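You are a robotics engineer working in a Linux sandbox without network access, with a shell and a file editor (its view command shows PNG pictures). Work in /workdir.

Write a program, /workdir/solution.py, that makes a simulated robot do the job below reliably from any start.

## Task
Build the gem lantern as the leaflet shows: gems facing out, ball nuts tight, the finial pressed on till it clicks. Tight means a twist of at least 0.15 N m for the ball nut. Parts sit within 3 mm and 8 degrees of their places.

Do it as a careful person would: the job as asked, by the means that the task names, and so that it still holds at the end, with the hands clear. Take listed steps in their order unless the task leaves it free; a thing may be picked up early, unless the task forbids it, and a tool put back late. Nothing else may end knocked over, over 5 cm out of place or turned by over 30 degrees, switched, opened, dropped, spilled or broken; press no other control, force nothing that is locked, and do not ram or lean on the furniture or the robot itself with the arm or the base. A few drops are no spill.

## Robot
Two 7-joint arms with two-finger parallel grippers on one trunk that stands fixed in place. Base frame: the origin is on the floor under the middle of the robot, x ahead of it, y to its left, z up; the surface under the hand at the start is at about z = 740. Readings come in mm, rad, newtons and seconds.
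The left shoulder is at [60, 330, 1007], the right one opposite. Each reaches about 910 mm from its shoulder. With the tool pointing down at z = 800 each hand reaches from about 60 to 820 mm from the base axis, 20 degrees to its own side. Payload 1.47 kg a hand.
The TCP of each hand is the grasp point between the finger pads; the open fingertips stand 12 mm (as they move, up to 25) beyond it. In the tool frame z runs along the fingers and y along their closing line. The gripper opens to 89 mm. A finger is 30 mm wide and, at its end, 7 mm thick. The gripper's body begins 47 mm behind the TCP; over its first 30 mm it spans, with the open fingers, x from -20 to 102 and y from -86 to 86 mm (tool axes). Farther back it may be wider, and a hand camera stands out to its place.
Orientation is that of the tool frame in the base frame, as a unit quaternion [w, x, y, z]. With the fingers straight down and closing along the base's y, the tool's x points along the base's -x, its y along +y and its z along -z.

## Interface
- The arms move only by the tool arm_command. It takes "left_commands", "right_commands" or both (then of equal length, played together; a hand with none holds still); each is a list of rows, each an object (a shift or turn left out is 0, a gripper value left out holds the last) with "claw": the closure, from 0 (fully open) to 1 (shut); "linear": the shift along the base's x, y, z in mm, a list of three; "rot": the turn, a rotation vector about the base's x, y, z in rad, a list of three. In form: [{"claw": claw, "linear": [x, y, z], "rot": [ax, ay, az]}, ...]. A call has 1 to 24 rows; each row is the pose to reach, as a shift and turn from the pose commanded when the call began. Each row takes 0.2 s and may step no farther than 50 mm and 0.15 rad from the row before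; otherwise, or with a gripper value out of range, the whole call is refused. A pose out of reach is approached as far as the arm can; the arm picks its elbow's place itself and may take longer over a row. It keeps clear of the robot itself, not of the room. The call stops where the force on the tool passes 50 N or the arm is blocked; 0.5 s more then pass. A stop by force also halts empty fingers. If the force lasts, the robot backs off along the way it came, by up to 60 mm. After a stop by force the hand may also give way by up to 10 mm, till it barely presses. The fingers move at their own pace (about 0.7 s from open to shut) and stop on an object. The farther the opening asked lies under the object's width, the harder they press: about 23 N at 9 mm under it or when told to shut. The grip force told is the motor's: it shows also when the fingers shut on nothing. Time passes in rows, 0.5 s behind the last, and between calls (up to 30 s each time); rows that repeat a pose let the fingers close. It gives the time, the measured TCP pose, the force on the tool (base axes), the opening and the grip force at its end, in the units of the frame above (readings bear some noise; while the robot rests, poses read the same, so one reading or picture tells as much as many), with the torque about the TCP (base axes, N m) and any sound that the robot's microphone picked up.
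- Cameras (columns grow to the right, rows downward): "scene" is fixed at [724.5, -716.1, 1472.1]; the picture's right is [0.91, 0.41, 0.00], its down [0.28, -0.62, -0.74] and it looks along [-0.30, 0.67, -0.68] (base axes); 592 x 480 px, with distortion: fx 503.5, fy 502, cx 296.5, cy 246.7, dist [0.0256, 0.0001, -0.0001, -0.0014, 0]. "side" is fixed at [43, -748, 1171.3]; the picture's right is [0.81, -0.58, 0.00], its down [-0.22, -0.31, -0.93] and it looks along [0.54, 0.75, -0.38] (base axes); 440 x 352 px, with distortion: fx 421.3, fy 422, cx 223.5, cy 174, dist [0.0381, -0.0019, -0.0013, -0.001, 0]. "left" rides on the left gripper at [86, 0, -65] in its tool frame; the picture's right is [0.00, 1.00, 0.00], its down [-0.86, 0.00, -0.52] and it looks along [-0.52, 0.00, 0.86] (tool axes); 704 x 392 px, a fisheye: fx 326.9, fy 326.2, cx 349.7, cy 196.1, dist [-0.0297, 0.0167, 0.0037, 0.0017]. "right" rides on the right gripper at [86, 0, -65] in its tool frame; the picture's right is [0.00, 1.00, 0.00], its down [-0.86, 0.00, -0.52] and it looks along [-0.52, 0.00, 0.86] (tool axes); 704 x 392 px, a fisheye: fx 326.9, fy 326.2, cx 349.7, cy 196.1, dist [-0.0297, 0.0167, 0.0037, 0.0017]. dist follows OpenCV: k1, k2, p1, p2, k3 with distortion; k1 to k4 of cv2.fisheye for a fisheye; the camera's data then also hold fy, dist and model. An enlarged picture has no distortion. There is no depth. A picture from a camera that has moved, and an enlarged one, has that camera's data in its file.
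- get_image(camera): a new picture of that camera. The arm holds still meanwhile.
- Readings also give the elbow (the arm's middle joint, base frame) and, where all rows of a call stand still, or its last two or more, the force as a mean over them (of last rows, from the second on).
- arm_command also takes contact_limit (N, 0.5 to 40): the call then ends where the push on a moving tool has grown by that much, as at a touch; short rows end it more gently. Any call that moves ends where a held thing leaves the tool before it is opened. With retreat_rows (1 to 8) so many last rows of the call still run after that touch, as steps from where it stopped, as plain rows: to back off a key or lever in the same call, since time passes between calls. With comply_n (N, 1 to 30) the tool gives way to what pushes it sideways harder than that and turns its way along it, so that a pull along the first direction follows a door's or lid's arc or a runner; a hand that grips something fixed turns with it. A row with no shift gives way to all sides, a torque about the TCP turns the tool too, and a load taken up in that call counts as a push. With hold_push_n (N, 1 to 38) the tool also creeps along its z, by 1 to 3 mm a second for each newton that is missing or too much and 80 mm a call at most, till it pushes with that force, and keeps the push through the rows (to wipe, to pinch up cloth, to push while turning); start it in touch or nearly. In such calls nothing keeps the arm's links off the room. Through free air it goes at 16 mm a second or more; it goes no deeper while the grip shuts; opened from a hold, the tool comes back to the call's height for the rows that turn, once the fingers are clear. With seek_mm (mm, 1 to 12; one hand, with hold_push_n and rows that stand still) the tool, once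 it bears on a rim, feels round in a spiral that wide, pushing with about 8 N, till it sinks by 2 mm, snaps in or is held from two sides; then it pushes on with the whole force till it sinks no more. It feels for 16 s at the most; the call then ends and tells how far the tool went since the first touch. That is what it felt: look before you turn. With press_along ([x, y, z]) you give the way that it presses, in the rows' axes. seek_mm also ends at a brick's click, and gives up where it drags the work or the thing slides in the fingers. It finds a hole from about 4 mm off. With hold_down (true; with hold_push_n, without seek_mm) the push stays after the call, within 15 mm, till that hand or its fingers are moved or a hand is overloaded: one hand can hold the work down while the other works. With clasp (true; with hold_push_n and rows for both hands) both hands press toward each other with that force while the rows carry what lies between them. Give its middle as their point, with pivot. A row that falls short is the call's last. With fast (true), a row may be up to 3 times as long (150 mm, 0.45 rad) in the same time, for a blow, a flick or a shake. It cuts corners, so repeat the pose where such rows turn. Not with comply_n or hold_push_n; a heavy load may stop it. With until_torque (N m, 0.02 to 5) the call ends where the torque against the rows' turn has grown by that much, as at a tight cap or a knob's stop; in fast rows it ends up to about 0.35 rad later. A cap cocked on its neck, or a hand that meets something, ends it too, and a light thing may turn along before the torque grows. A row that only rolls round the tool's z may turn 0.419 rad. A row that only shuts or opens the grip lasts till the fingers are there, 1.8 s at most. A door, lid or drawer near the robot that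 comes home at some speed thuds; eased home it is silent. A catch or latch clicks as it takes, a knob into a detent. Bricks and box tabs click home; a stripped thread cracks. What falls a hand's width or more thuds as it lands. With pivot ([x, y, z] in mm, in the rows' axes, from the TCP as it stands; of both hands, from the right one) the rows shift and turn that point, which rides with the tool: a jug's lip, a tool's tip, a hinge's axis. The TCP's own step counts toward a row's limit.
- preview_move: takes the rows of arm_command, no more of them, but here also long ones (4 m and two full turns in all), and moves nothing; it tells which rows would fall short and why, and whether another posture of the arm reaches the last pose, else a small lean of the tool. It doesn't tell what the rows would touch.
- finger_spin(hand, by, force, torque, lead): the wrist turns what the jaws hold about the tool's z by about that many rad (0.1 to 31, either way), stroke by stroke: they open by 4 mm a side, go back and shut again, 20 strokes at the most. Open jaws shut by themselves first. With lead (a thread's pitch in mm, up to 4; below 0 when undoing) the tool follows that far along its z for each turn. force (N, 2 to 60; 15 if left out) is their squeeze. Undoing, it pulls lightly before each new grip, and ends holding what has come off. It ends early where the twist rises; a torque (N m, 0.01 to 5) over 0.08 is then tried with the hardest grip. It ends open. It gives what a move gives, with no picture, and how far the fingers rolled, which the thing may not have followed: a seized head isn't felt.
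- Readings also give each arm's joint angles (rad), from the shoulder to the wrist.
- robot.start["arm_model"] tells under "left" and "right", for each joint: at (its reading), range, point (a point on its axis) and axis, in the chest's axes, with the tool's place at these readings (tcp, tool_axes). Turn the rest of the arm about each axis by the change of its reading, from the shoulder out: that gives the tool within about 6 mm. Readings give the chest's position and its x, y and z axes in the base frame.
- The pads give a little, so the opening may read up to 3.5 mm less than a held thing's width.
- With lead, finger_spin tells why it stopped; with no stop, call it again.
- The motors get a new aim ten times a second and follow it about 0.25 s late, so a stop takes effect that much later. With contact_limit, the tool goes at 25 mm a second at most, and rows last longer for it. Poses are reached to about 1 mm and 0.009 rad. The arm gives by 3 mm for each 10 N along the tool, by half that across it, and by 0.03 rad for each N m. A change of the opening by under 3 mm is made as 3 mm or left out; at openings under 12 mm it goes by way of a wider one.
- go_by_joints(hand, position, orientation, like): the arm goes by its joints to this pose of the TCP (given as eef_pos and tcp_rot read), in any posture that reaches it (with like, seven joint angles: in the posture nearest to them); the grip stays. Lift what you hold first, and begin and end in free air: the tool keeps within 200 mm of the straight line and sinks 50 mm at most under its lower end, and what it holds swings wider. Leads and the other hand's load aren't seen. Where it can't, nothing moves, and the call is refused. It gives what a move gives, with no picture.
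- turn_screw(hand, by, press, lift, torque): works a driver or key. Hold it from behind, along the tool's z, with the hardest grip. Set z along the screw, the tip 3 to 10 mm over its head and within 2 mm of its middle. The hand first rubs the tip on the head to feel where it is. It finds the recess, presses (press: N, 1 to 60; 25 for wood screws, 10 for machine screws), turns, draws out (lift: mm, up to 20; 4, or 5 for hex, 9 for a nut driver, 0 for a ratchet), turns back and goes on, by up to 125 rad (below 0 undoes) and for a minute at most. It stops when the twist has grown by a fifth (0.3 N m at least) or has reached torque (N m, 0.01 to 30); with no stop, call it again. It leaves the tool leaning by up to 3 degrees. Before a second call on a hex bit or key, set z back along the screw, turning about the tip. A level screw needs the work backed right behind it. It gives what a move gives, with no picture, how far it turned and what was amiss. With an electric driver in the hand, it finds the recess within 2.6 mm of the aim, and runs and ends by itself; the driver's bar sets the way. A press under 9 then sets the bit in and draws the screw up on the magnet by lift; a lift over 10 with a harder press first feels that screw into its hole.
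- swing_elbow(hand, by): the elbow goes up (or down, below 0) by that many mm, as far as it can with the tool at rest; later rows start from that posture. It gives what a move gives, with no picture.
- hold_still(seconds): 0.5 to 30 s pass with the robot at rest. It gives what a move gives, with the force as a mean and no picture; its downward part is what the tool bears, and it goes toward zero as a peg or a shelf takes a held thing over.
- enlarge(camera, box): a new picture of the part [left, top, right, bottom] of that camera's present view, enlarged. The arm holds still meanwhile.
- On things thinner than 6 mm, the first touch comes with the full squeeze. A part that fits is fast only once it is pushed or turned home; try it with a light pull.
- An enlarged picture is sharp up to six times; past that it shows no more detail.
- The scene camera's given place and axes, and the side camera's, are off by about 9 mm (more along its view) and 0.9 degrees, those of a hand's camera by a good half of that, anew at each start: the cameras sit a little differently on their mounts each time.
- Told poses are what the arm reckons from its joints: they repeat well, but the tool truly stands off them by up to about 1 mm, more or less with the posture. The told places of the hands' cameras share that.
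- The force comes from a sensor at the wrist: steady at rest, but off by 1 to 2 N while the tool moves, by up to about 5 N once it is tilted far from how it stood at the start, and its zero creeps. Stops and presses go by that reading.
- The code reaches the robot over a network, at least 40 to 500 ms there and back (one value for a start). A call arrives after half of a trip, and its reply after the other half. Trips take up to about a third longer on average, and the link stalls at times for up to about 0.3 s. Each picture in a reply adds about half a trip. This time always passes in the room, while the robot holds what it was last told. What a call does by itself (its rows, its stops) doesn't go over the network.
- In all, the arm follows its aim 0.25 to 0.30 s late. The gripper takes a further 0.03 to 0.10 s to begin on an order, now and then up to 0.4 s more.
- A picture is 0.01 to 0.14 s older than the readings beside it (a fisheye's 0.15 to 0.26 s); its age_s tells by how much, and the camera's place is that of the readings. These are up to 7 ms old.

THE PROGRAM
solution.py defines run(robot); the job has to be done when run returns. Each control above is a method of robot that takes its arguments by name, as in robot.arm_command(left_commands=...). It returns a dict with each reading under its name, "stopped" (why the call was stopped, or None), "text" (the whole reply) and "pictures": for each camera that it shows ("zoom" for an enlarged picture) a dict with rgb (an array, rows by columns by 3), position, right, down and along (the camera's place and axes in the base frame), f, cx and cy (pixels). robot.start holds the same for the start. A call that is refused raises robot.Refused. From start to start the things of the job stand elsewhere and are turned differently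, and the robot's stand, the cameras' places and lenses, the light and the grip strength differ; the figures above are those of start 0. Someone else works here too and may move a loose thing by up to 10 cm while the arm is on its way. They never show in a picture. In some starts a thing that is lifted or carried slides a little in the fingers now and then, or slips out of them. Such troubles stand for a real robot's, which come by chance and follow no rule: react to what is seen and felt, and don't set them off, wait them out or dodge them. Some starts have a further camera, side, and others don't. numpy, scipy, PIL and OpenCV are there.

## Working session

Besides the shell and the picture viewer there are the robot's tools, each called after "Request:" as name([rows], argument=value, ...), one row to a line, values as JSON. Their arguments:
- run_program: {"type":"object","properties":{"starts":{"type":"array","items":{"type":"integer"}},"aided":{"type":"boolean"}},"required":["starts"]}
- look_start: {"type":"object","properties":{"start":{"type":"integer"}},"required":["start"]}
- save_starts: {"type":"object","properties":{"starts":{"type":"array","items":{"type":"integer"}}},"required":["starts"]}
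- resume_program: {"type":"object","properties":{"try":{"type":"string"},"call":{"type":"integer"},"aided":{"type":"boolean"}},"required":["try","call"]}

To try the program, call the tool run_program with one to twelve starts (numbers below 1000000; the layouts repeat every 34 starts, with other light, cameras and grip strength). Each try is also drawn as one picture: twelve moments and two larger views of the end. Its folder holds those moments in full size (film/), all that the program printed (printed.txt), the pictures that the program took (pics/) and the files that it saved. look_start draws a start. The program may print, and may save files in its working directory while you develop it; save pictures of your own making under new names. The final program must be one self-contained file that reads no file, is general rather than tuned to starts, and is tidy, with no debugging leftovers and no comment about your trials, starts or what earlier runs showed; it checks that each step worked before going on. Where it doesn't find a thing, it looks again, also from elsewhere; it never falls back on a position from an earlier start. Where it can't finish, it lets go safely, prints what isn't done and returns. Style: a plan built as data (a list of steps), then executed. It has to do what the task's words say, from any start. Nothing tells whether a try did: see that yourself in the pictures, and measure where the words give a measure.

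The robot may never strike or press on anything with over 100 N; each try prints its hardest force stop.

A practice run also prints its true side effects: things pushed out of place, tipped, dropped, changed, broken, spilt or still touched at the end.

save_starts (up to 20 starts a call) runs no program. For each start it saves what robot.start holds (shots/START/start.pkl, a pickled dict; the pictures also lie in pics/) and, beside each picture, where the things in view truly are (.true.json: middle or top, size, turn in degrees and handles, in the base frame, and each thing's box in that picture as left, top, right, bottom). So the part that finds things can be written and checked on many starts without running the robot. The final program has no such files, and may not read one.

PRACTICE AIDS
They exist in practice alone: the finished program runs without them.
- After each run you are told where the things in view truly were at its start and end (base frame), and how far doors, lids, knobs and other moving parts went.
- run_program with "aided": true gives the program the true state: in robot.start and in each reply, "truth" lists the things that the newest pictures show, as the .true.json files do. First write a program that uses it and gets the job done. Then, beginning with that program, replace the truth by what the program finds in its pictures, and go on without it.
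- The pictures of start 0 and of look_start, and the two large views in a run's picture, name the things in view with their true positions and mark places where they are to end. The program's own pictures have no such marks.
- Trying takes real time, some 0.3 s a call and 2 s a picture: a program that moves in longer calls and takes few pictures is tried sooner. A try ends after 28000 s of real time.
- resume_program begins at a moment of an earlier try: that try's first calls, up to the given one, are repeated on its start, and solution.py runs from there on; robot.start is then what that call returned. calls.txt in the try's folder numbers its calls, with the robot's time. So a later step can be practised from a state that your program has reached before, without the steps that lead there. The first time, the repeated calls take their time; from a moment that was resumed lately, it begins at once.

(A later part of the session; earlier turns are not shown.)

```bash
cd /workdir; cat src/a_geom.py src/b_parts.py
```

```text
"""Builds the gem lantern with two arms, by fitting models of its parts to pictures."""
import contextlib
import functools
import itertools
from dataclasses import dataclass, field

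import cv2
import numpy as np
from scipy import ndimage
from scipy.spatial import ConvexHull, cKDTree
from scipy.spatial.transform import Rotation


# ---------------------------------------------------------------- frames (mm, degrees)

def shift(x=0.0, y=0.0, z=0.0):
    frame = np.eye(4)
    frame[:3, 3] = x, y, z
    return frame


def turn(x=0.0, y=0.0, z=0.0):
    frame = np.eye(4)
    frame[:3, :3] = cv2.Rodrigues(np.radians([float(x), float(y), float(z)]))[0]
    return frame


def nudge(v):
    return shift(*v[:3]) @ turn(*v[3:6])


def inverse(frame):
    return np.linalg.inv(frame)


def apply(frame, points):
    return np.asarray(points, float) @ frame[:3, :3].T + frame[:3, 3]


def wrap(angle, period=360.0):
    return (angle + period / 2) % period - period / 2


def heading(v):
    return float(np.degrees(np.arctan2(v[1], v[0])))


def unit(degrees):
    return np.array([np.cos(np.radians(degrees)), np.sin(np.radians(degrees)), 0.0])


def norm(v):
    return np.linalg.norm(v, axis=-1)


def gap(frame, other):
    """How far apart two frames are; a turn counts as at an arm of 200 mm."""
    return norm(frame[:3, 3] - other[:3, 3]) + 200 * norm(frame[:3, 0] - other[:3, 0])


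def lean(frame):
    """The angle between a frame's z and the vertical."""
    return float(np.degrees(np.arccos(np.clip(frame[2, 2], -1, 1))))


# ---------------------------------------------------------------- shapes

class Convex:
    """A convex solid: its planes, and its edges with the two faces that meet at each."""

    def __init__(self, points, creases=True):
        points = np.asarray(points, float)
        hull = ConvexHull(points)
        self.corners = points[hull.vertices]
        self.planes = np.unique(np.round(hull.equations, 5), axis=0)
        ends, faces = [], []
        for i, neighbours in enumerate(hull.neighbors):
            for k, j in enumerate(neighbours):
                if j > i and hull.equations[i, :3] @ hull.equations[j, :3] < 0.99999:
                    ends.append(points[np.delete(hull.simplices[i], k)])
                    faces.append(hull.equations[[i, j]])
        self.ends, self.faces = np.array(ends), np.array(faces)
        self.sharp = creases & (np.sum(self.faces[:, 0, :3] * self.faces[:, 1, :3], 1) < 0.5)

    def edges(self, eye):
        front = self.faces[..., :3] @ eye + self.faces[..., 3] > 0
        return self.ends[(front[:, 0] != front[:, 1]) | (front[:, 0] & self.sharp)]

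    def hides(self, points, eye, grow):
        height = points @ self.planes[:, :3].T + self.planes[:, 3] - grow
        slope = (eye - points) @ self.planes[:, :3].T
        at = -height / np.where(np.abs(slope) < 1e-9, 1e-9, slope)
        enter = np.where(slope < 0, at, 0).max(1)
        return np.maximum(enter, 0) < np.where(slope >= 0, at, 1).min(1)


class Shape:
    """Convex solids, with wires for further lines on them such as the rims of holes."""

    def __init__(self, solids, wires=()):
        self.solids = list(solids)
        self.wires = [np.stack([w, np.roll(w, 1, 0)], 1) for w in wires]
        self.corners = np.vstack([s.corners for s in self.solids])
        self.middle = (self.corners.min(0) + self.corners.max(0)) / 2
        self.radius = norm(self.corners - self.middle).max()

    def hides(self, points, eye, grow=-0.05):
        hidden = np.zeros(len(points), bool)
        rays = points - eye
        near = norm(np.cross(rays, self.middle - eye)) < (self.radius + 1) * norm(rays)
        if near.any():
            hidden[near] = np.any([solid.hides(points[near], eye, grow) for solid in self.solids], 0)
        return hidden

    def outline(self, eye, count=400):
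        """Evenly spread points on the lines that show from the eye, and the lines' directions."""
        ends = np.vstack([s.edges(eye) for s in self.solids] + self.wires)
        length = norm(ends[:, 1] - ends[:, 0])
        total = np.cumsum(length)
        at = (np.arange(count) + 0.5) * total[-1] / count
        k = np.searchsorted(total, at)
        along = (ends[k, 1] - ends[k, 0]) / length[k, None]
        points = ends[k, 1] - along * (total[k] - at)[:, None]
        shown = ~self.hides(points, eye)
        return points[shown], along[shown]

    def skin(self):
        """Points all over the solids' surfaces."""
        points = []
        for solid in self.solids:
            axes = [np.linspace(a, b, int((b - a) / 6) + 2) for a, b in zip(solid.corners.min(0), solid.corners.max(0))]
            grid = np.stack(np.meshgrid(*axes), -1).reshape(-1, 3)
            depth = (grid @ solid.planes[:, :3].T + solid.planes[:, 3]).max(1)
            points += [grid[(depth > -5) & (depth < 0.01)], solid.corners]
            points += [np.linspace(a, b, int(norm(b - a) / 5) + 2) for a, b in solid.ends if norm(b - a) > 8]
        return np.vstack(points)


def circle(radius, z, x=0.0, y=0.0, sides=24, phase=0.0):
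    a = np.radians(phase + np.arange(sides) * 360 / sides)
    return np.column_stack([x + radius * np.cos(a), y + radius * np.sin(a), np.full(sides, z, float)])


def square(half, z, x=0.0, y=0.0):
    return circle(half * 2 ** 0.5, z, x, y, 4, 45)


def block(xs, ys, zs, creases=True):
    return Convex(list(itertools.product(xs, ys, zs)), creases)


def lathe(profile, x=0.0, y=0.0, sides=24, phase=0.0, creases=True):
    return Convex(np.vstack([circle(r, z, x, y, sides, phase) for r, z in profile]), creases)


# ---------------------------------------------------------------- pictures

class View:
    """A picture without distortion, and the frame of its camera."""

    def __init__(self, picture, frame, table):
        self.rgb = np.ascontiguousarray(picture["rgb"])
        self.f, self.centre = picture["f"], np.array([picture["cx"], picture["cy"]]) - 0.5
        self.frame = frame
        self.size = np.array(self.rgb.shape[1::-1])
        self.table = table
        self.cover = []

    def chroma(self):
        """Red and blue over green at each pixel, as logarithms."""
        red, green, blue = cv2.split(np.log(cv2.GaussianBlur(self.rgb.astype(np.float32), (0, 0), 1) + 6))
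        return np.dstack([red - green, blue - green])

    def pixels(self, points):
        """Where points, given in the camera's frame, lie in the picture."""
        return self.centre + self.f * points[..., :2] / np.maximum(points[..., 2:], 1e-3)

    def project(self, points):
        return self.pixels(apply(inverse(self.frame), points))

    def inside(self, pixels, margin=0.0):
        return np.all((pixels >= margin) & (pixels <= self.size - 1 - margin), -1)

    def hues(self, points):
        """The colours at a grid of points, against the table's; not a number outside the picture."""
        at = self.project(points).astype(np.float32)
        return cv2.remap(self.chroma(), at[..., 0], at[..., 1], cv2.INTER_LINEAR, borderValue=[np.nan] * 2) - self.table

    def shows(self, points, cover=()):
        shown = self.inside(self.project(points), 5)
        for shape, frame in [*self.cover, *cover]:
            shown &= ~shape.hides(apply(inverse(frame), points), apply(inverse(frame), self.frame[:3, 3]))
        return shown

    @functools.lru_cache(maxsize=6)
    def tensor(self, blur, shade):
        """The products of the colours' slopes at each pixel; shade weighs the slope of brightness."""
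        smooth = cv2.GaussianBlur(self.rgb.astype(np.float32), (0, 0), blur) + 6
        level = cv2.GaussianBlur(smooth, (0, 0), 2 * blur + 2)
        slopes = []
        for dx, dy in ((1, 0), (0, 1)):
            slope = cv2.Sobel(smooth, cv2.CV_32F, dx, dy, scale=(blur + 1) * 2.5 / 8) / level
            slopes.append(slope - (1 - shade) * slope.mean(2, keepdims=True))
        gx, gy = slopes
        return np.dstack([(gx * gx).sum(2), (gx * gy).sum(2), (gy * gy).sum(2)])

    def contrast(self, pixels, normals, blur, shade):
        """The step of colour across the normals."""
        at = pixels.astype(np.float32)
        t = cv2.remap(self.tensor(blur, shade), at[..., 0], at[..., 1], cv2.INTER_LINEAR)
        nx, ny = normals[..., 0], normals[..., 1]
        across = t[..., 0] * nx * nx + 2 * t[..., 1] * nx * ny + t[..., 2] * ny * ny
        along = t[..., 0] + t[..., 2] - across
        return np.sqrt(np.maximum(across - 2 * along, 0))


@dataclass
class Sighting:
    """A shape in a view. Parameters give its frame (place) and, if it is fitted too, the camera's."""
    view: View
    shape: Shape
    place: callable
    cover: list = field(default_factory=list)
    camera: callable = None
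    shade: float = 0.25
    count: int = 400

    def to_camera(self, x):
        return inverse(self.camera(x) if self.camera else self.view.frame) @ self.place(x)

    def sample(self, x):
        """The outline's points that nothing covers, their pixels, normals and pixels per mm."""
        frame = self.to_camera(x)
        eye = inverse(frame)[:3, 3]
        points, along = self.shape.outline(eye, self.count)
        for shape, where in self.view.cover + self.cover:
            into = inverse(where) @ self.place(x)
            shown = ~shape.hides(apply(into, points), apply(into, eye), 0.8)
            points, along = points[shown], along[shown]
        seen = apply(frame, points)
        pixels = self.view.pixels(seen)
        tangent = self.view.pixels(apply(frame, points + 0.1 * along)) - pixels
        scale = self.view.f / np.maximum(seen[:, 2], 1)
        keep = self.view.inside(pixels, 5) & (norm(tangent) > 0.015 * scale)
        normals = np.column_stack([tangent[:, 1], -tangent[:, 0]])[keep] / norm(tangent[keep])[:, None]
        return points[keep], pixels[keep], normals, scale[keep]

    def strength(self, x):
        """The typical step of colour along the outline."""
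        _, pixels, normals, _ = self.sample(x)
        line = pixels[:, None] + np.arange(-2, 3)[:, None] * normals[:, None]
        return np.median(self.view.contrast(line, normals[:, None], 1.2, self.shade).max(1)) if len(line) else 0.0

    def slopes(self, x, points, which):
        """How the points' pixels move with some of the parameters."""
        here = self.view.pixels(apply(self.to_camera(x), points))
        return np.stack([(self.view.pixels(apply(self.to_camera(x + step), points)) - here) / 0.01
                         for step in 0.01 * np.eye(len(x))[which]], -1)


def search(sightings, x, *ranges):
    """The parameters that put most of the outlines on steps of colour, on a grid around x.

    Each range is (parameter, span, step); the first two have to be shifts.
    """
    which = [k for k, _, _ in ranges]
    axes = [np.arange(-round(span / step), round(span / step) + 1) * step for _, span, step in ranges]
    near, units = np.array(list(itertools.product(*axes[:2]))), np.eye(len(x))[which]
    best = (-1.0, x)
    for rest in itertools.product(*axes[2:]):
        centre = x + np.array(rest) @ units[2:]
        score, count = np.zeros(len(near)), 1
        for sighting in sightings:
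            points, pixels, normals, scale = (a[::2] for a in sighting.sample(centre))
            if len(points):
                shifted = pixels + np.einsum("pij,hj->hpi", sighting.slopes(centre, points, which[:2]), near)
                blur = float(np.clip(round(0.5 * ranges[0][2] * scale.mean()), 1, 6))
                step = sighting.view.contrast(shifted, normals, blur, sighting.shade)
                score += (step / (step + 0.12)).sum(1)
                count += len(points)
        score *= (1 - 0.02 * (norm(near) / ranges[0][1]) ** 2) / count
        if score.max() > best[0]:
            best = (score.max(), centre + near[score.argmax()] @ units[:2])
    return best[1]


def fit(sightings, x, spread, reaches=(1.6, 1.0, 0.6, 0.4, 0.4)):
    """Draws the outlines onto the nearest steps of colour; also tells the share that found one.

    spread tells how far each parameter may be off; 0 holds it fixed.
    """
    x, spread = np.array(x, float), np.array(spread, float)
    prior, share, free = x.copy(), 0.0, np.nonzero(spread)[0]
    for reach in reaches:
        normal = np.diag(spread[free] ** -2)
        pull = normal @ (prior - x)[free]
        met, count = 0, 0
        for sighting in sightings:
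            points, pixels, normals, scale = sighting.sample(x)
            if not len(points):
                continue
            width = max(reach * scale.mean(), 2.0)
            offsets = np.linspace(-1.5, 1.5, 2 * int(2 * width) + 3) * width
            line = pixels[:, None] + offsets[:, None] * normals[:, None]
            step = sighting.view.contrast(line, normals[:, None], 1.2, sighting.shade)
            left, mid, right = step[:, :-2], step[:, 1:-1], step[:, 2:]
            worth = (mid > left) * (mid >= right) * mid / (mid + 0.15) * np.exp(-0.5 * (offsets[1:-1] / width) ** 2)
            k = worth.argmax(1)
            a, b, c = (m[np.arange(len(k)), k] for m in (left, mid, right))
            miss = offsets[k + 1] + (offsets[1] - offsets[0]) * 0.5 * (c - a) / np.maximum(2 * b - a - c, 1e-6)
            found = (worth.max(1) > 0) & (b > 0.035)
            miss = np.where(found, miss, 0)
            weight = found * b / (b + 0.1) / (1 + (2 * miss / width) ** 2) / (0.5 * scale) ** 2
            rows = np.einsum("pi,pij->pj", normals, sighting.slopes(x, points, free))
            normal += rows.T @ (rows * weight[:, None])
            pull += rows.T @ (weight * miss)
            met += np.sum(found & (np.abs(miss) < np.maximum(0.45 * scale, 1.2)))
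            count += len(points)
        x[free] += np.linalg.solve(normal, pull)
        share = met / max(count, 30)
    return x, share



# ---------------------------------------------------------------- parts

TABLE = 740.0
RODS = [(44, 44), (-44, 44), (-44, -44), (44, -44)]
SLOTS = (-72, -24, 24, 72)
HUES = {"table": (0, 0), "white": (0.2, 0.07), "gold": (0.35, -0.58), "wood": (0.34, -0.17),
        "pink": (0.8, 0.48), "teal": (-0.35, 0.12)}


@dataclass(eq=False)
class Kind:
    """A sort of part. Its frame stands at the middle of its foot."""
    name: str
    shape: Shape
    hues: tuple
    period: float = 0.0             # the turn about its z that makes it look the same; 0 if round
    tilts: tuple = ((0, 0),)        # tilt and roll of each way it may rest on the table, the usual first
    shade: float = 0.25

    def rests(self):
        frames = [turn(y=tilt) @ turn(z=roll) @ shift(*-self.shape.middle) for tilt, roll in self.tilts]
        return [shift(z=-apply(f, self.shape.corners)[:, 2].min()) @ f if lean(f) else np.eye(4) for f in frames]

    @property
    def lies(self):
        """Its rests, each turned in steps about the vertical."""
        return np.array([turn(z=yaw) @ rest for rest in self.rests for yaw in range(0, 360, 45 if lean(rest) % 180 else 360)])


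@dataclass(eq=False)
class Thing:
    kind: Kind
    frame: np.ndarray
    on: "Thing" = None              # the rack or the base that carries it
    lost: bool = False              # then the frame is only where it was last
    vague: bool = False             # it may have fallen over, and has not been seen from close by since
    hue: str = None

    @property
    def known(self):
        return not self.lost and (self.on is None or self.on.known)

    @property
    def upright(self):
        return lean(self.frame) < 10

    @property
    def middle(self):
        return apply(self.frame, self.kind.shape.middle)

    @property
    def corners(self):
        return apply(self.frame, self.kind.shape.corners)


def post_shape():
    levels = ((0, 2, 9), (98.1, 2, 9), (100, 3.2, 8.2))
    bars = [Convex([(a * u, b * v, z) for z, *sides in levels for u in sides for v in sides])
            for a in (-1, 1) for b in (-1, 1)]
    return Shape([*bars, lathe([(5, 0), (5, 100)], sides=12)], [circle(3.2, 100, sides=12)])


def pane_shape():
    """The gems stand on the pane's +y face."""
    gem = apply(turn(x=-90), np.vstack([circle(5.1, 1.5, sides=8), circle(3, 4.5, sides=8)]))
    gems = [Convex(gem + [11.3 * i, 0, 47.5 + 12.3 * k], creases=False)
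            for i in range(-2, 3) for k in range(-2, 3) if abs(i) + abs(k) <= 2]
    return Shape([block([-38.3, 38.3], [-1.5, 1.5], [0, 95]), *gems])


BASE = Kind("base", Shape(
    [block([-61, 61], [-61, 61], [2.5, 18])]
    + [lathe([(2.3, 18), (2.3, 127.4), (1.5, 128.3)], x, y, 12, creases=False) for x, y in RODS],
    [square(9.5, 18, x, y) for x, y in RODS] + [circle(23.4, 23), circle(25.7, 23)]), ("white",), 90, shade=0.5)
TOP = Kind("top", Shape(
    [block([-57, 57], [-57, 57], [0, 5]), lathe([(28.1, 5), (28.1, 19)])],
    [circle(3.3, 5, x, y, 12) for x, y in RODS] + [circle(23.9, 19)]), ("white",), 90, shade=0.5)
HOLDER = Kind("holder", Shape([lathe([(22, 0), (22, 32)])], [circle(19.3, 32)]), ("gold",), 0, ((0, 0), (90, 0), (180, 0)))
CANDLE = Kind("candle", Shape(
    [lathe([(18, 0), (18, 56), (16, 58)]), lathe([(2, 58), (4.5, 65), (0.7, 77)], sides=12)]),
    ("white",), 0, ((0, 0), (90, 0)), 0.5)
POST = Kind("post", post_shape(), ("white",), 90, ((0, 0), (90, 0)), 0.8)
PANE = Kind("pane", pane_shape(), ("pink", "teal"), 360, ((90, 90), (90, 270)))
GEMS = Shape(PANE.shape.solids[1:])
NUT = Kind("nut", Shape(
    [lathe([(7.3, 0), (7.3, 4)], sides=12), lathe([(7.3, 4), (11.5, 7.5), (11.5, 18), (8.3, 22.5), (3, 25)], sides=12)],
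    [circle(2.2, 0, sides=12)]), ("gold",), 30, ((0, 0), (90, 15), (180, 0)))
DOME = Kind("dome", Shape(
    [lathe([(23.3, 0), (23.3, 6)]), lathe([(27, 6), (28, 14.5), (26, 22.5), (20, 29), (11, 33.5), (3, 35)]),
     lathe([(2.5, 35), (2.5, 42), (1.8, 43)], sides=12)]), ("gold",), 0, ((0, 0), (90, 0), (142, 0)))
FINIAL = Kind("finial", Shape(
    [lathe([(7.3, 0), (7.3, 9)], sides=8, phase=22.5),
     lathe([(7.3, 9), (10.3, 13), (10.3, 22), (0.7, 37)], sides=8, phase=22.5)]), ("pink",), 45, ((90, 22.5), (90, 0)))
POST_RACK = Kind("post rack", Shape([block([-30, 30], [-100, 100], [0, 12])]), ("wood",), 180)
PANE_RACK = Kind("pane rack", Shape(
    [block([-45.5, 45.5], [-91.2, 91.2], [0, 18])],
    [np.array([(-45.5, y + side, 18), (45.5, y + side, 18)]) for y in SLOTS for side in (-2, 2)]),
    ("wood", "pink", "teal"), 180)
LEAFLET = Kind("leaflet", Shape([Convex([(x + 0.577 * z, y, z + 5.6) for x in (0, 2) for y in (-210, 210)
                                         for z in (0, 264)])]), ("white",), 360, shade=0.5)
RACKED = {POST_RACK: (POST, [shift(0, y, 12) for y in (-78, -26, 26, 78)]),
          PANE_RACK: (PANE, [shift(0, y, 6) for y in SLOTS])}
OTHER_END = {POST: shift(z=100) @ turn(y=180), PANE: shift(z=95) @ turn(y=180)}
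STOCK = [LEAFLET, POST_RACK, PANE_RACK, TOP, BASE, DOME, HOLDER, CANDLE, FINIAL, NUT, NUT, NUT, NUT]


@dataclass
class Grip:
    """Where the pads take a part, how far down the fingers may reach, and the way they close."""
    height: float
    floor: float
    width: float
    ways: tuple = tuple(range(0, 360, 15))
    off_middle: float = 0.0


SQUARELY = (0, 90, 180, 270)
GRIPS = {BASE: [Grip(21.5, 19.5, 51.4, SQUARELY)], TOP: [Grip(13, 6.5, 56.2)], HOLDER: [Grip(19, 8, 44)],
         CANDLE: [Grip(43, 31.5, 36)], POST: [Grip(74, 62, 18, SQUARELY)],
         PANE: [Grip(66, 54, 6, (90, 270), 1.5), Grip(58, 46, 76.6, (0, 180))],
         NUT: [Grip(13, 3, 22.4)], DOME: [Grip(15, 8, 56)],
         FINIAL: [Grip(17.5, 9, 20, tuple(np.arange(0, 360, 22.5)))]}
```

```bash
cd /workdir; cat src/c_hand.py
```

```text
# ---------------------------------------------------------------- hands

DOWN = turn(y=180)
CAMERA = shift(86.27, 0, -64.38) @ turn(y=-31.14) @ turn(z=90)
FULL_OPENING = 88.8


class Trouble(Exception):
    """A step did not go as it should."""


def tool_frame(position, yaw, pitch=0.0):
    """At yaw 0 the camera is on the robot's side; pitch raises the camera."""
    return shift(*position) @ turn(z=yaw) @ turn(y=pitch) @ DOWN


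def fingertip(opening):
    """How far the fingertips stand beyond the TCP."""
    return float(np.sqrt(55 ** 2 - (opening / 2 - 9.035) ** 2) - 30.04)


def fingers(opening):
    tip, solids = fingertip(opening), []
    for side in (-1, 1):
        for half, inner, outer, end in ((14.5, 0.1, 2.5, tip - 1.15), (15.25, 1.9, 7.5, tip), (8.4, 5, 13.9, tip - 12)):
            rim = ((half, tip - 36), (half, end - 1), (half - 1, end))
            solids.append(Convex([(way * x, side * (opening / 2 + y), z)
                                  for way in (-1, 1) for x, z in rim for y in (inner, outer)], creases=False))
    return Shape(solids)


@functools.cache
def jaws(opening):
    """The fingers with their knuckles and the housing: what the hand's own camera sees of it."""
    tip, half = fingertip(opening), opening / 2
    knuckle = ((half + 2, -36), (half + 16, -40), (half + 53, -64), (half + 50, -85), (half / 2, -75))
    return Shape([
        *fingers(opening).solids,
        *(Convex([(x, side * y, tip + z) for x in (-14, 14) for y, z in knuckle]) for side in (-1, 1)),
        Convex([(way * x, y, z) for way in (-1, 1) for y in (-52, 52) for x, z in ((26, -46), (38, -150))])])


@functools.cache
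def gripper(opening):
    """The whole hand, with its wrist and camera."""
    return Shape([
        *jaws(opening).solids, lathe([(42, -150), (50, -280)], sides=12), block([-57, -33], [-16, 16], [-118, -80]),
        Convex([(x, y, z) for y in (-13, 13) for x, z in ((35, -126), (35, -112), (75, -77), (97, -64), (110, -84))])])


class Hand:
    """One arm, with its gripper and camera."""

    def __init__(self, robot, name, readings):
        self.robot, self.name, self.readings = robot, name, readings
        model = readings["arm_model"][name]
        self.shoulder = np.add(readings["chest position"], model["point"][1])
        self.side = np.sign(self.shoulder[1])
        self.roll_sense = -np.sign(np.dot(model["axis"][6], model["tool_axes"][2]))
        self.lens = readings["pictures"][name]
        self.mount = np.eye(4)
        self.calibrated, self.grasp, self.heard, self.balks = False, None, "", []
        self.table = np.zeros(2, np.float32)

    def call(self, control, **arguments):
        try:
            reply = getattr(self.robot, control)(**arguments)
        except self.robot.Refused as refusal:
            raise Trouble(f"{control} was refused: {refusal}") from refusal
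        self.readings.update(reply)
        self.heard += reply["text"].partition("heard:")[2]
        if self.slipped:
            raise Trouble(f"the {self.grasp.thing.kind.name} slipped out of the fingers")
        return reply

    def command(self, rows, **options):
        return self.call("arm_command", **{self.name + "_commands": rows}, **options)

    @property
    def pose(self):
        frame = shift(*self.readings[self.name + "_eef_pos"])
        frame[:3, :3] = Rotation.from_quat(np.roll(self.readings[self.name + "_tcp_rot"], -1)).as_matrix()
        return frame

    @property
    def opening(self):
        return self.readings[self.name + "_gripper_width"]

    @property
    def force(self):
        return np.array(self.readings[self.name + "_ft_force"])

    @property
    def joints(self):
        return self.readings[self.name + "_joint angles"]

    @property
    def slipped(self):
        return bool(self.grasp) and self.opening < self.grasp.width - 5

    @property
    def wound(self):
        return abs(self.joints[2]) > 1.7

    def winding(self, frame, near=180.0):
        """The tool's yaw from the arm's heading. The wrist cannot turn through 0 or 360."""
        swing = self.swing(frame)
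        yaw = heading(-(turn(*-swing) @ frame)[:3, 0])
        return near + wrap(yaw - heading(frame[:3, 3] - self.shoulder) - near)

    @staticmethod
    def swing(frame):
        axis = np.cross([0, 0, -1], frame[:3, 2])[:2]
        return axis / max(norm(axis), 1e-9) * (180 - lean(frame))

    def reach_left(self, frame):
        """How far the arm is from being stretched, folded up or at the other shoulder, with the tool at this frame."""
        arm, across = apply(inverse(frame), self.shoulder * [[1, 1, 1], [1, -1, 1]]) + [0, 0, 247]
        span = np.hypot(norm(arm[:2]) - 76, arm[2])
        return min(648 - span, span - 150, norm(across) - 240)

    def raised(self, frame, by):
        """The frame raised by that much, or as far as the arm reaches."""
        rises = [rise for rise in np.arange(by, 0, -4) if self.reach_left(shift(z=rise) @ frame) > 6]
        return shift(z=max(rises, default=0)) @ frame

    def stations(self, goals):
        """The present pose and the goals as rows of position, swing and unwound yaw."""
        roll = 180 + self.roll_sense * np.degrees(self.joints[6])
        rows, near = [], roll
        for frame in [self.pose, *goals]:
            if not rows or norm(frame[:3, 0] - last[:3, 0]) > 0.3:
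                winding = self.winding(frame, 180 if rows else roll)
            else:
                winding = self.winding(frame, near)
            rows.append([*frame[:3, 3], *self.swing(frame), winding + heading(frame[:3, 3] - self.shoulder)])
            last, near = frame, winding
        return np.array(rows)

    def path(self, goals, step=46.0, since=0):
        """Frames 0.2 s apart that lead through the goals, easing in and out of each."""
        frames, stations = [], self.stations(goals)[since:]
        for a, b in zip(stations, stations[1:]):
            count = int(1.5 * max(norm(b[:3] - a[:3]) / step, norm(b[3:] - a[3:]) / 7.5)) + 1
            for t in np.arange(1, count + 1) / count:
                s = a + (b - a) * t * t * (3 - 2 * t)
                frames.append(shift(*s[:3]) @ turn(*s[3:5]) @ turn(z=s[5]) @ DOWN)
        return frames

    def rows(self, frames, origin):
        return [{"linear": (f[:3, 3] - origin[:3, 3]).tolist(),
                 "rot": Rotation.from_matrix(f[:3, :3] @ origin[:3, :3].T).as_rotvec().tolist()} for f in frames]

    def move(self, *goals, step=46.0):
        # An elbow that has sunk behind the shoulder would go round it, till the first joint is at its stop.
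        if self.joints[1] < -0.4 and abs(self.joints[2]) > 0.4 and self.miss(goals[-1]) > 100:
            self.call("swing_elbow", hand=self.name, by=200)
        frames, origin = self.path(goals, step), self.pose
        for k in range(0, len(frames), 22):
            reply = self.command(self.rows(frames[k:k + 22], origin))
            origin = frames[k:k + 22][-1]
            if not reply["stopped"] and 5 < self.miss(origin) < 45:
                note(" again", (origin - self.pose)[:3, 3], self.miss(origin))
                reply = self.command(self.rows(self.path([origin], step), self.pose))
            if reply["stopped"] or self.miss(origin) > 15:
                self.balks.append(goals[-1])
                raise Trouble(f"the {self.name} arm stopped short: {reply['stopped'] or 'out of reach'}")

    def miss(self, frame):
        return gap(self.pose, frame)

    def feel(self, goal, limit, step):
        """Goes straight to a goal until the push has grown by limit; tells whether it did."""
        origin = self.pose
        way, swing = goal[:3, 3] - origin[:3, 3], Rotation.from_matrix(goal[:3, :3] @ origin[:3, :3].T).as_rotvec()
        count = int(max(norm(way), 100 * norm(swing)) / step) + 1
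        for k in range(0, count, 24):
            rows = [{"linear": (way * i / count).tolist(), "rot": (swing * i / count).tolist()}
                    for i in range(1, min(24, count - k) + 1)]
            if self.command(rows, contact_limit=limit)["stopped"]:
                return True
        return False

    def unwind(self):
        """Takes the usual posture for a tool that points down near the shoulder, if there is a way to it."""
        self.call("swing_elbow", hand=self.name, by=400)
        with contextlib.suppress(Trouble):
            self.call("go_by_joints", hand=self.name, position=self.readings[self.name + "_eef_pos"],
                      orientation=self.readings[self.name + "_tcp_rot"], like=[-0.6, -0.5, 0, 2.3, 0, 1.35, -0.6])

    def open_to(self, opening):
        self.command([{"claw": float(np.clip(1 - opening / FULL_OPENING, 0, 1))}])

    def settle(self):
        self.call("hold_still", seconds=0.5)

    def look(self, points):
        """An enlarged picture that takes in the points, as far as the camera sees them."""
        seen = apply(inverse(self.pose @ CAMERA @ self.mount), points)
        angle = np.arctan2(norm(seen[:, :2]), seen[:, 2])
        angle *= 1 + sum(k * angle ** (2 * i + 2) for i, k in enumerate(self.lens["dist"]))
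        pixels = [self.lens["cx"], self.lens["cy"]] + seen[:, :2] * (self.lens["f"] * angle / norm(seen[:, :2]))[:, None]
        size = np.array(self.lens["rgb"].shape[1::-1])
        margin = np.maximum(6, (100 - np.ptp(pixels, axis=0)) / 2)
        low = np.clip(pixels.min(0) - margin, [100, 0], size - [160, 60])
        high = np.clip(pixels.max(0) + margin, low + 60, size - [100, 0])
        picture = self.call("enlarge", camera=self.name, box=[*low.tolist(), *high.tolist()])["pictures"]["zoom"]
        told = shift(*picture["position"])
        told[:3, :3] = Rotation.from_matrix(np.column_stack([picture[k] for k in ("right", "down", "along")])).as_matrix()
        view = View(picture, told @ self.mount, self.table)
        view.tool = told @ inverse(CAMERA)
        view.cover = [(jaws(round(self.opening)), view.tool)]
        return view

    def calibrate(self):
        """Finds how the camera sits on its mount, from pictures of the fingers; tells whether it did."""
        sightings = []
        for opening in (18, FULL_OPENING):
            self.open_to(opening)
            shape = fingers(self.opening)
            view = self.look(apply(self.pose, np.vstack([1.25 * shape.corners, [0, 0, 45]])))
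            view.cover = []
            sightings.append(Sighting(view, shape, lambda x: np.eye(4), camera=lambda x: CAMERA @ nudge(x), shade=1))
        x = search(sightings, np.zeros(6), (0, 15, 1), (1, 15, 1), (2, 24, 2))
        x, share = fit(sightings, x, [4, 4, 4, 0.5, 0.5, 0.5], (2, 1.6, 1, 0.6, 0.4, 0.4, 0.3))
        if share > 0.62:
            self.mount, self.calibrated = nudge(x), True
        return self.calibrated

    def learn_table(self, views):
        """Takes the commonest green in these pictures as the table's colour in this camera."""
        green = np.vstack([view.chroma()[::6, ::6].reshape(-1, 2) for view in views])
        green = green[(green[:, 0] < -0.07) & (green.sum(1) < -0.18)]
        for _ in range(3):
            green = green[norm(green - np.median(green, 0)) < 0.1]
        self.table[:] = np.median(green, 0)
```

```bash
cd /workdir; cat src/d_scene.py
```

```text
# ---------------------------------------------------------------- the table and what is on it

CELL = 2.0
GRID = np.stack(np.meshgrid(np.arange(-100, 1200, CELL), np.arange(-800, 800, CELL), indexing="ij"), -1)
MIDDLE = np.array([480.0, -30.0])


def cells(points):
    at = np.round((points[..., :2] - GRID[0, 0]) / CELL).astype(int)
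    return np.clip(at[..., 0], 0, GRID.shape[0] - 1), np.clip(at[..., 1], 0, GRID.shape[1] - 1)


def footprint(solids, frame, origin=GRID[0, 0], size=GRID.shape[:2]):
    mask = np.zeros(size, np.uint8)
    for solid in solids:
        at = (apply(frame, solid.corners)[:, 1::-1] - origin[::-1]) * 16 / CELL
        cv2.fillConvexPoly(mask, cv2.convexHull(at.astype(np.int32)), 1, shift=4)
    return mask


def grown(image, by):
    size = 2 * int(round(by / CELL)) + 1
    return cv2.dilate(image, cv2.getStructuringElement(cv2.MORPH_ELLIPSE, (size, size)))


def clutter(views):
    """A plan of the table: 0 where some picture sees it bare, 1 where none does."""
    points = np.dstack([GRID, np.full(GRID.shape[:2], TABLE + 8)])
    least = np.ones(GRID.shape[:2], np.float32)
    for view in views:
        least = np.fmin(least, norm(view.hues(points)))
    return np.clip((least - 0.05) / 0.07, 0, 1)


class Room:
    """The heights of the things, widened by three margins."""
    MARGINS = (2, 6, 14)

    def __init__(self, cover):
        top = np.zeros(GRID.shape[:2], np.float32)
        for shape, frame in cover:
            for solid in shape.solids:
                at = np.nonzero(footprint([solid], frame))
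                planes, levels = solid.planes @ inverse(frame), apply(frame, solid.corners)[:, 2]
                up = planes[planes[:, 2] > 0.05]
                roof = (-(GRID[at] @ up[:, :2].T + up[:, 3]) / up[:, 2]).min(1)
                top[at] = np.maximum(top[at], np.clip(roof, levels.min(), levels.max()))
        self.maps = [np.maximum(grown(top, margin) + margin / 2, TABLE + 1) - 2 for margin in self.MARGINS]

    def around(self, points):
        """The widest margin that the points keep from all things; 0 if they meet one."""
        at = cells(points)
        return max([m for m, top in zip(self.MARGINS, self.maps) if np.all(points[..., 2] > top[at])], default=0)


def hue_shares(views, points, cover):
    """For each hue, the share of the points that show it."""
    hues = np.vstack([view.hues(points[None])[0][view.shows(points, cover)] for view in views])
    closest = norm(hues[:, None] - np.array(list(HUES.values()))).argmin(1)
    return {hue: np.sum(closest == k) / max(len(closest), 1) for k, hue in enumerate(HUES)}


def core(shape):
    """Points spread through a shape's largest solid."""
    corners = max((solid.corners for solid in shape.solids), key=lambda c: np.ptp(c, axis=0).prod())
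    return np.vstack([corners.mean(0) + k * (corners - corners.mean(0)) for k in (0.3, 0.5, 0.7)])


def nearest(views, point):
    views = [view for view in views if view.inside(view.project(point), 30)]
    return sorted(views, key=lambda view: norm(view.frame[:3, 3] - point))[:5]


def moved(thing):
    """A thing's frame by parameters: a shift, a turn about the vertical, and two tilts, first about its x."""
    pivot = shift(*thing.middle) @ turn(z=heading(thing.frame[:3, 0]))
    local = inverse(pivot) @ thing.frame
    return lambda x: shift(*x[:3]) @ pivot @ turn(z=x[3]) @ turn(*x[4:6]) @ local


class Scene:
    """Where the things are."""

    def __init__(self, shoulders):
        self.things = [Thing(kind, turn(z=90), lost=True, vague=kind is FINIAL) for kind in STOCK]
        self.base = self.things[STOCK.index(BASE)]
        for kind, (part, slots) in RACKED.items():
            self.things += [Thing(part, turn(z=90) @ slot, self.things[STOCK.index(kind)]) for slot in slots]
        self.within_reach = np.min([norm(GRID - s[:2]) for s in shoulders], 0) < 1000
        self.within_reach &= (GRID[..., 0] > 150) & (np.abs(GRID[..., 1]) < 640)
        self.bare = np.zeros(GRID.shape[:2], np.uint8)

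    def riders(self, carrier):
        return [thing for thing in self.things if thing.on is carrier]

    def loose(self, kind):
        return [thing for thing in self.things if thing.kind is kind and thing.on is not self.base and thing.known]

    def host(self, seat):
        return self.things[STOCK.index(seat.host)]

    def place(self, seat):
        return self.host(seat).frame @ seat.frame if seat.host else seat.frame

    def occupant(self, seat):
        parts = [t for t in self.riders(self.host(seat)) if t.kind is seat.kind and t.known]
        return next((part for part in parts if norm((part.frame - self.place(seat))[:3, 3]) < 15), None)

    def cover(self, *but):
        return [(t.kind.shape, t.frame) for t in self.things if t.known and t not in but]

    def put(self, thing, frame):
        """Gives a thing a new frame; what it carries goes along."""
        for rider in self.riders(thing):
            rider.frame = frame @ inverse(thing.frame) @ rider.frame
        thing.frame = frame

    def carry(self, thing, frame, on):
        """Notes that the robot has taken a thing elsewhere; its old place is bare now."""
        if not thing.on:
            self.bare |= grown(footprint(thing.kind.shape.solids, thing.frame), 8)
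        self.put(thing, frame)
        thing.on = on

    def lose(self, thing):
        """Marks a thing as lost, and with it the rack that may have taken it along."""
        for each in (thing, thing.on or thing):
            each.lost = each.vague = True

    def missing(self):
        return [thing.kind.name for thing in self.things if thing.lost]

    def measure(self, thing, views, span=5.0, level=0.0):
        """Fits a thing to the views. Gives its frame, and the share of its outline that was found.

        It may be off by span to the side, and by level in height.
        """
        kind, cover = thing.kind, self.cover(thing)
        sightings = [Sighting(view, kind.shape, moved(thing), cover, shade=kind.shade) for view in views]
        step = max(1.0, span / 6)
        swing = np.degrees(step / max(norm(thing.corners[:, :2] - thing.middle[:2]).max(), 15)) * 1.5
        round_ = abs(thing.frame[2, 2]) > 0.98 and kind.period < 45
        leaning, askew = thing.upright and kind is PANE, not thing.upright and kind in OTHER_END and len(views) > 1
        x = search(sightings, np.zeros(6), (0, span, step), (1, span, step), (3, 0 if round_ else 3 * swing, swing),
                   (4, 4 * leaning * (span > 4), 2))
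        spread = [5, 5, 5, 10, 10, 10] if askew else [5, 5, level, 0 if round_ else 10, 2 * leaning, 0]
        x, share = fit(sightings, x, spread, (1.5 * step, 1.2, 0.8, 0.5, 0.4))
        return moved(thing)(x), share

    def recognise(self, thing, views):
        """Finds out from close views how a lost thing rests near its frame."""
        kind, lowest = thing.kind, thing.corners[:, 2].min()
        spot = shift(*thing.middle[:2], lowest if lowest > TABLE + 15 else TABLE) @ turn(z=heading(thing.frame[:3, 2]))
        fits = [self.measure(Thing(kind, frame), views, 10) for frame in [thing.frame, *(spot @ kind.lies)]]
        note("rests", kind.name, [(round(lean(f)), round(share, 2)) for f, share in fits])
        frame, share = max(fits, key=lambda entry: entry[1] - lean(entry[0]) / 3000)
        if share > 0.5:
            thing.frame, thing.lost, thing.vague = frame, False, False
            if kind is PANE:
                self.turn_gems(thing, views[-1])

    @staticmethod
    def turn_gems(pane, view):
        """Notes which of its faces a pane has its gems on; tells whether that is news."""
        facing = apply(inverse(pane.frame), view.frame[:3, 3])[1] > 0
        near_face = pane.frame @ turn(z=0 if facing else 180)
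        news = facing != (Sighting(view, GEMS, lambda x: near_face).strength(None) > 0.11)
        note(" gems", facing, Sighting(view, GEMS, lambda x: near_face).strength(None))
        pane.frame = pane.frame @ turn(z=180 * news)
        return news

    def likeness(self, thing, view):
        """A map of a view: 1 where it turns from the ground's hue to a thing's, -1 where not, 0 if it cannot tell."""
        rack, unlike, alike = np.zeros((3, *view.rgb.shape[:2]), np.uint8)
        hue = thing.hue or thing.kind.hues[0]
        for other in [other for other in self.things if other.known]:
            mask = rack if other.kind in RACKED else alike if hue == (other.hue or other.kind.hues[0]) else unlike
            for solid in other.kind.shape.solids:
                outline = view.project(apply(other.frame, solid.corners)).clip(-5000, 5000)
                cv2.fillConvexPoly(mask, cv2.convexHull(outline.astype(np.int32)), 1)
        ground, own = rack * complex(*HUES["wood"]), complex(*HUES[hue])
        change = ((view.chroma() - view.table) @ [1, 1j] - ground) * np.exp(-1j * np.angle(own - ground))
        excess = np.minimum(change.real, 2.5 * abs(own) - change.real) - abs(change.imag) / 2 - 0.3 * abs(own) ** 2 - 0.04
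        return cv2.GaussianBlur((np.clip(30 * excess, unlike - 1.0, 1) * (1 - alike)).astype(np.float32), (0, 0), 2)

    def tumbled(self, thing, views):
        """The frame near a thing's last one, at any tilt, in which it covers most of its hue in the views."""
        shape, random = thing.kind.shape, np.random.default_rng(0)
        views = nearest(views, thing.middle)
        maps, size = [self.likeness(thing, view) for view in views], np.ptp(shape.corners, axis=0)
        points = size * random.uniform(-0.5, 0.5, (120, 3))
        poses = random.uniform([-110, -110, -60, 0, 0, -180], [110, 110, 0, 360, 95, 180], (15000, 6))
        poses[:, :3] += thing.middle
        for scale in np.geomspace(0.5, 0.02, 20):
            turns = Rotation.from_euler("ZYZ", poses[:, 3:], degrees=True).as_matrix()
            poses[:, 2] = np.maximum(poses[:, 2], TABLE + np.abs(turns[:, 2]) @ size / 2)
            score = np.zeros(len(poses))
            for (view, like), some in itertools.product(zip(views, maps), np.arange(len(poses)).reshape(-1, 750)):
                at = view.project(poses[some, None, :3] + points @ turns[some].transpose(0, 2, 1)).astype(np.float32)
                sight = poses[some, :3] - view.frame[:3, 3]
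                area = np.abs(np.einsum("ni,nij->nj", sight, turns[some])) @ (size.min() / size) / norm(sight)
                score[some] += area * cv2.remap(like, at[..., 0], at[..., 1], cv2.INTER_LINEAR).mean(1) / len(views)
            best = np.argsort(-score)[:150]
            frame = shift(*poses[best[0], :3])
            frame[:3, :3] = turns[best[0]]
            poses = np.repeat(poses[best], 15, 0) + scale * random.normal(0, [30, 30, 20, 40, 30, 30], (2250, 6))
        frame = frame @ shift(*-shape.middle)
        return min(2 * score.max(), 0.55), frame @ OTHER_END[thing.kind] if lean(frame) > 90 else frame

    def perched(self, thing, views):
        """How much of a small thing's hue the views show on the lantern, and the spot where they show most."""
        near = norm(GRID - self.base.middle[:2]) < 75
        spots = np.column_stack([GRID[near], Room(self.cover()).maps[0][near] + 1])
        score = np.zeros(len(spots))
        for view in nearest(views, self.base.middle):
            at = view.project(spots[:, None] + circle(8, 11, sides=8)).astype(np.float32)
            score += cv2.remap(self.likeness(thing, view), at[..., 0], at[..., 1], cv2.INTER_LINEAR).mean(1) / 5
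        return min(score.max(), 0.55), shift(*spots[score.argmax()])

    def proposals(self, thing, plan):
        """The frames at which a thing's footprint stands out most in the plan."""
        found, kind, shape = [], thing.kind, thing.kind.shape
        for rest in kind.rests if thing.vague else kind.rests[:1]:
            period = 360 if lean(rest) % 180 else kind.period if kind.period >= 90 else 1
            yaws = np.arange(-45, 46, 3) if kind is LEAFLET else np.arange(0, period, min(15, 360 / kind.shape.radius))
            size = 2 * int((norm(apply(rest, kind.shape.corners)[:, :2]).max() + 12) / CELL) + 1
            best, best_yaw = np.full(plan.shape, -1.0), np.zeros(plan.shape)
            for yaw in yaws:
                inside = footprint(shape.solids, turn(z=yaw) @ rest, np.full(2, -CELL * (size // 2)), (size, size))
                rim = grown(inside, 8) - grown(inside, 2)
                response = cv2.filter2D(plan, -1, (inside / inside.sum() - rim / rim.sum()).astype(np.float32))
                best_yaw[response > best] = yaw
                best = np.maximum(best, response)
            peaks = np.nonzero((best == ndimage.maximum_filter(best, 15)) & (best > 0.3) & self.within_reach)
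            found += [(best[at], shift(*GRID[at], TABLE) @ turn(z=best_yaw[at]) @ rest) for at in zip(*peaks)]
        return sorted(found, key=lambda entry: -entry[0])

    def clearest(self, trial, views, but):
        """The three views that show a thing best."""
        points, cover = apply(trial.frame, core(trial.kind.shape)), self.cover(*but)
        clear = [(view.shows(points, cover).mean(), view) for view in views]
        clear.sort(key=lambda entry: norm(entry[1].frame[:3, 3] - trial.middle) / (entry[0] + 0.01) ** 2)
        return [view for part, view in clear[:3] if part > 0.4 * clear[0][0]]

    def judge(self, thing, frame, views):
        """How well the views agree with a lost thing at this frame, and its better frame."""
        kind, trial = thing.kind, Thing(thing.kind, frame)
        views = self.clearest(trial, views, [thing])
        if not views:
            return 0.0, frame
        shares = hue_shares(views, apply(frame, core(kind.shape)), self.cover())
        colour = 1 if kind is PANE else sum(shares[hue] for hue in kind.hues)
        if colour < 0.3:
            return 0.0, frame
        fits = [self.measure(trial, [view]) for view in views]
        frame = max(fits, key=lambda entry: entry[1])[0]
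        for rider in self.riders(thing):
            fits.append(self.measure(Thing(rider.kind, frame @ inverse(thing.frame) @ rider.frame), views[:1]))
        return np.mean([share for _, share in fits]) * min(1.0, colour + 0.3), frame

    def find(self, thing, views, plan):
        """Looks for a lost thing where it was, and wherever no known thing stands."""
        kind, plan = thing.kind, plan.copy()
        for shape, frame in self.cover():
            plan[grown(footprint(shape.solids, frame), 2) > 0] = 0
        judged = [(*self.judge(thing, thing.frame, views), 0.6)] if thing.frame[2, 3] > 0 else []
        proposals = self.proposals(thing, plan)[:8 * len(kind.rests)]
        if kind in OTHER_END:
            response, frame = self.tumbled(thing, views)
            proposals += [(response, frame), (response, frame @ turn(z=180 if kind is PANE else 45))]
        elif thing.vague and kind.shape.radius < 40 and self.base.known:
            response, spot = self.perched(thing, views)
            proposals += [(response, frame) for frame in spot @ kind.lies if response > 0.3]
        for response, frame in proposals:
            if self.riders(thing):
                frame = frame @ turn(z=-round(heading((inverse(thing.frame) @ frame)[:3, 0]) / kind.period) * kind.period)
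            if all(response > score * earlier for score, _, earlier in judged):
                judged.append((*self.judge(thing, frame, views), response))
        note(kind.name, [(round(s, 2), round(r, 2), f[:2, 3].round().tolist(), round(lean(f))) for s, f, r in judged if s > 0])
        score, frame, response = max(judged, key=lambda entry: entry[0] * entry[2], default=(0, None, 0))
        if score * response > 0.2:
            if norm(apply(frame, kind.shape.middle) - thing.middle) > 15 or lean(frame) > 10:
                thing.on = None
            self.put(thing, frame)
            thing.lost, thing.vague = False, thing.vague and not thing.on

    def update(self, views):
        """Looks for all lost things in new views of the table."""
        plan = clutter(views)
        self.bare = (plan < 0.5).astype(np.uint8)
        for thing in self.things:
            if thing.lost:
                self.find(thing, views, plan)
        for pane in self.loose(PANE):
            if not pane.hue:
                points = apply(pane.frame, [[x, 0, z] for x in range(-30, 31, 6) for z in (50, 60, 70, 80, 90)])
                pane.hue = max(PANE.hues, key=hue_shares(views, points, self.cover(pane)).get)

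    def clearance(self, *but):
        """For each cell, how far the table is bare all round it."""
        free = self.bare.copy()
        for thing in but:
            free |= grown(footprint(thing.kind.shape.solids, thing.frame), 8)
        for shape, frame in self.cover(*but):
            free[footprint(shape.solids, frame) > 0] = 0
        return CELL * cv2.distanceTransform(free, cv2.DIST_L2, 5)

    def free_spots(self, radius):
        """Places on the bare table with room around them, the roomiest in the robot's middle first."""
        room = self.clearance() - radius
        worth = np.where(room > 12, np.minimum(room, 55) - 0.25 * norm(GRID - MIDDLE), -np.inf)
        while worth.max() > -np.inf:
            spot = GRID[np.unravel_index(worth.argmax(), worth.shape)]
            worth[norm(GRID - spot) < 60] = -np.inf
            yield spot
```

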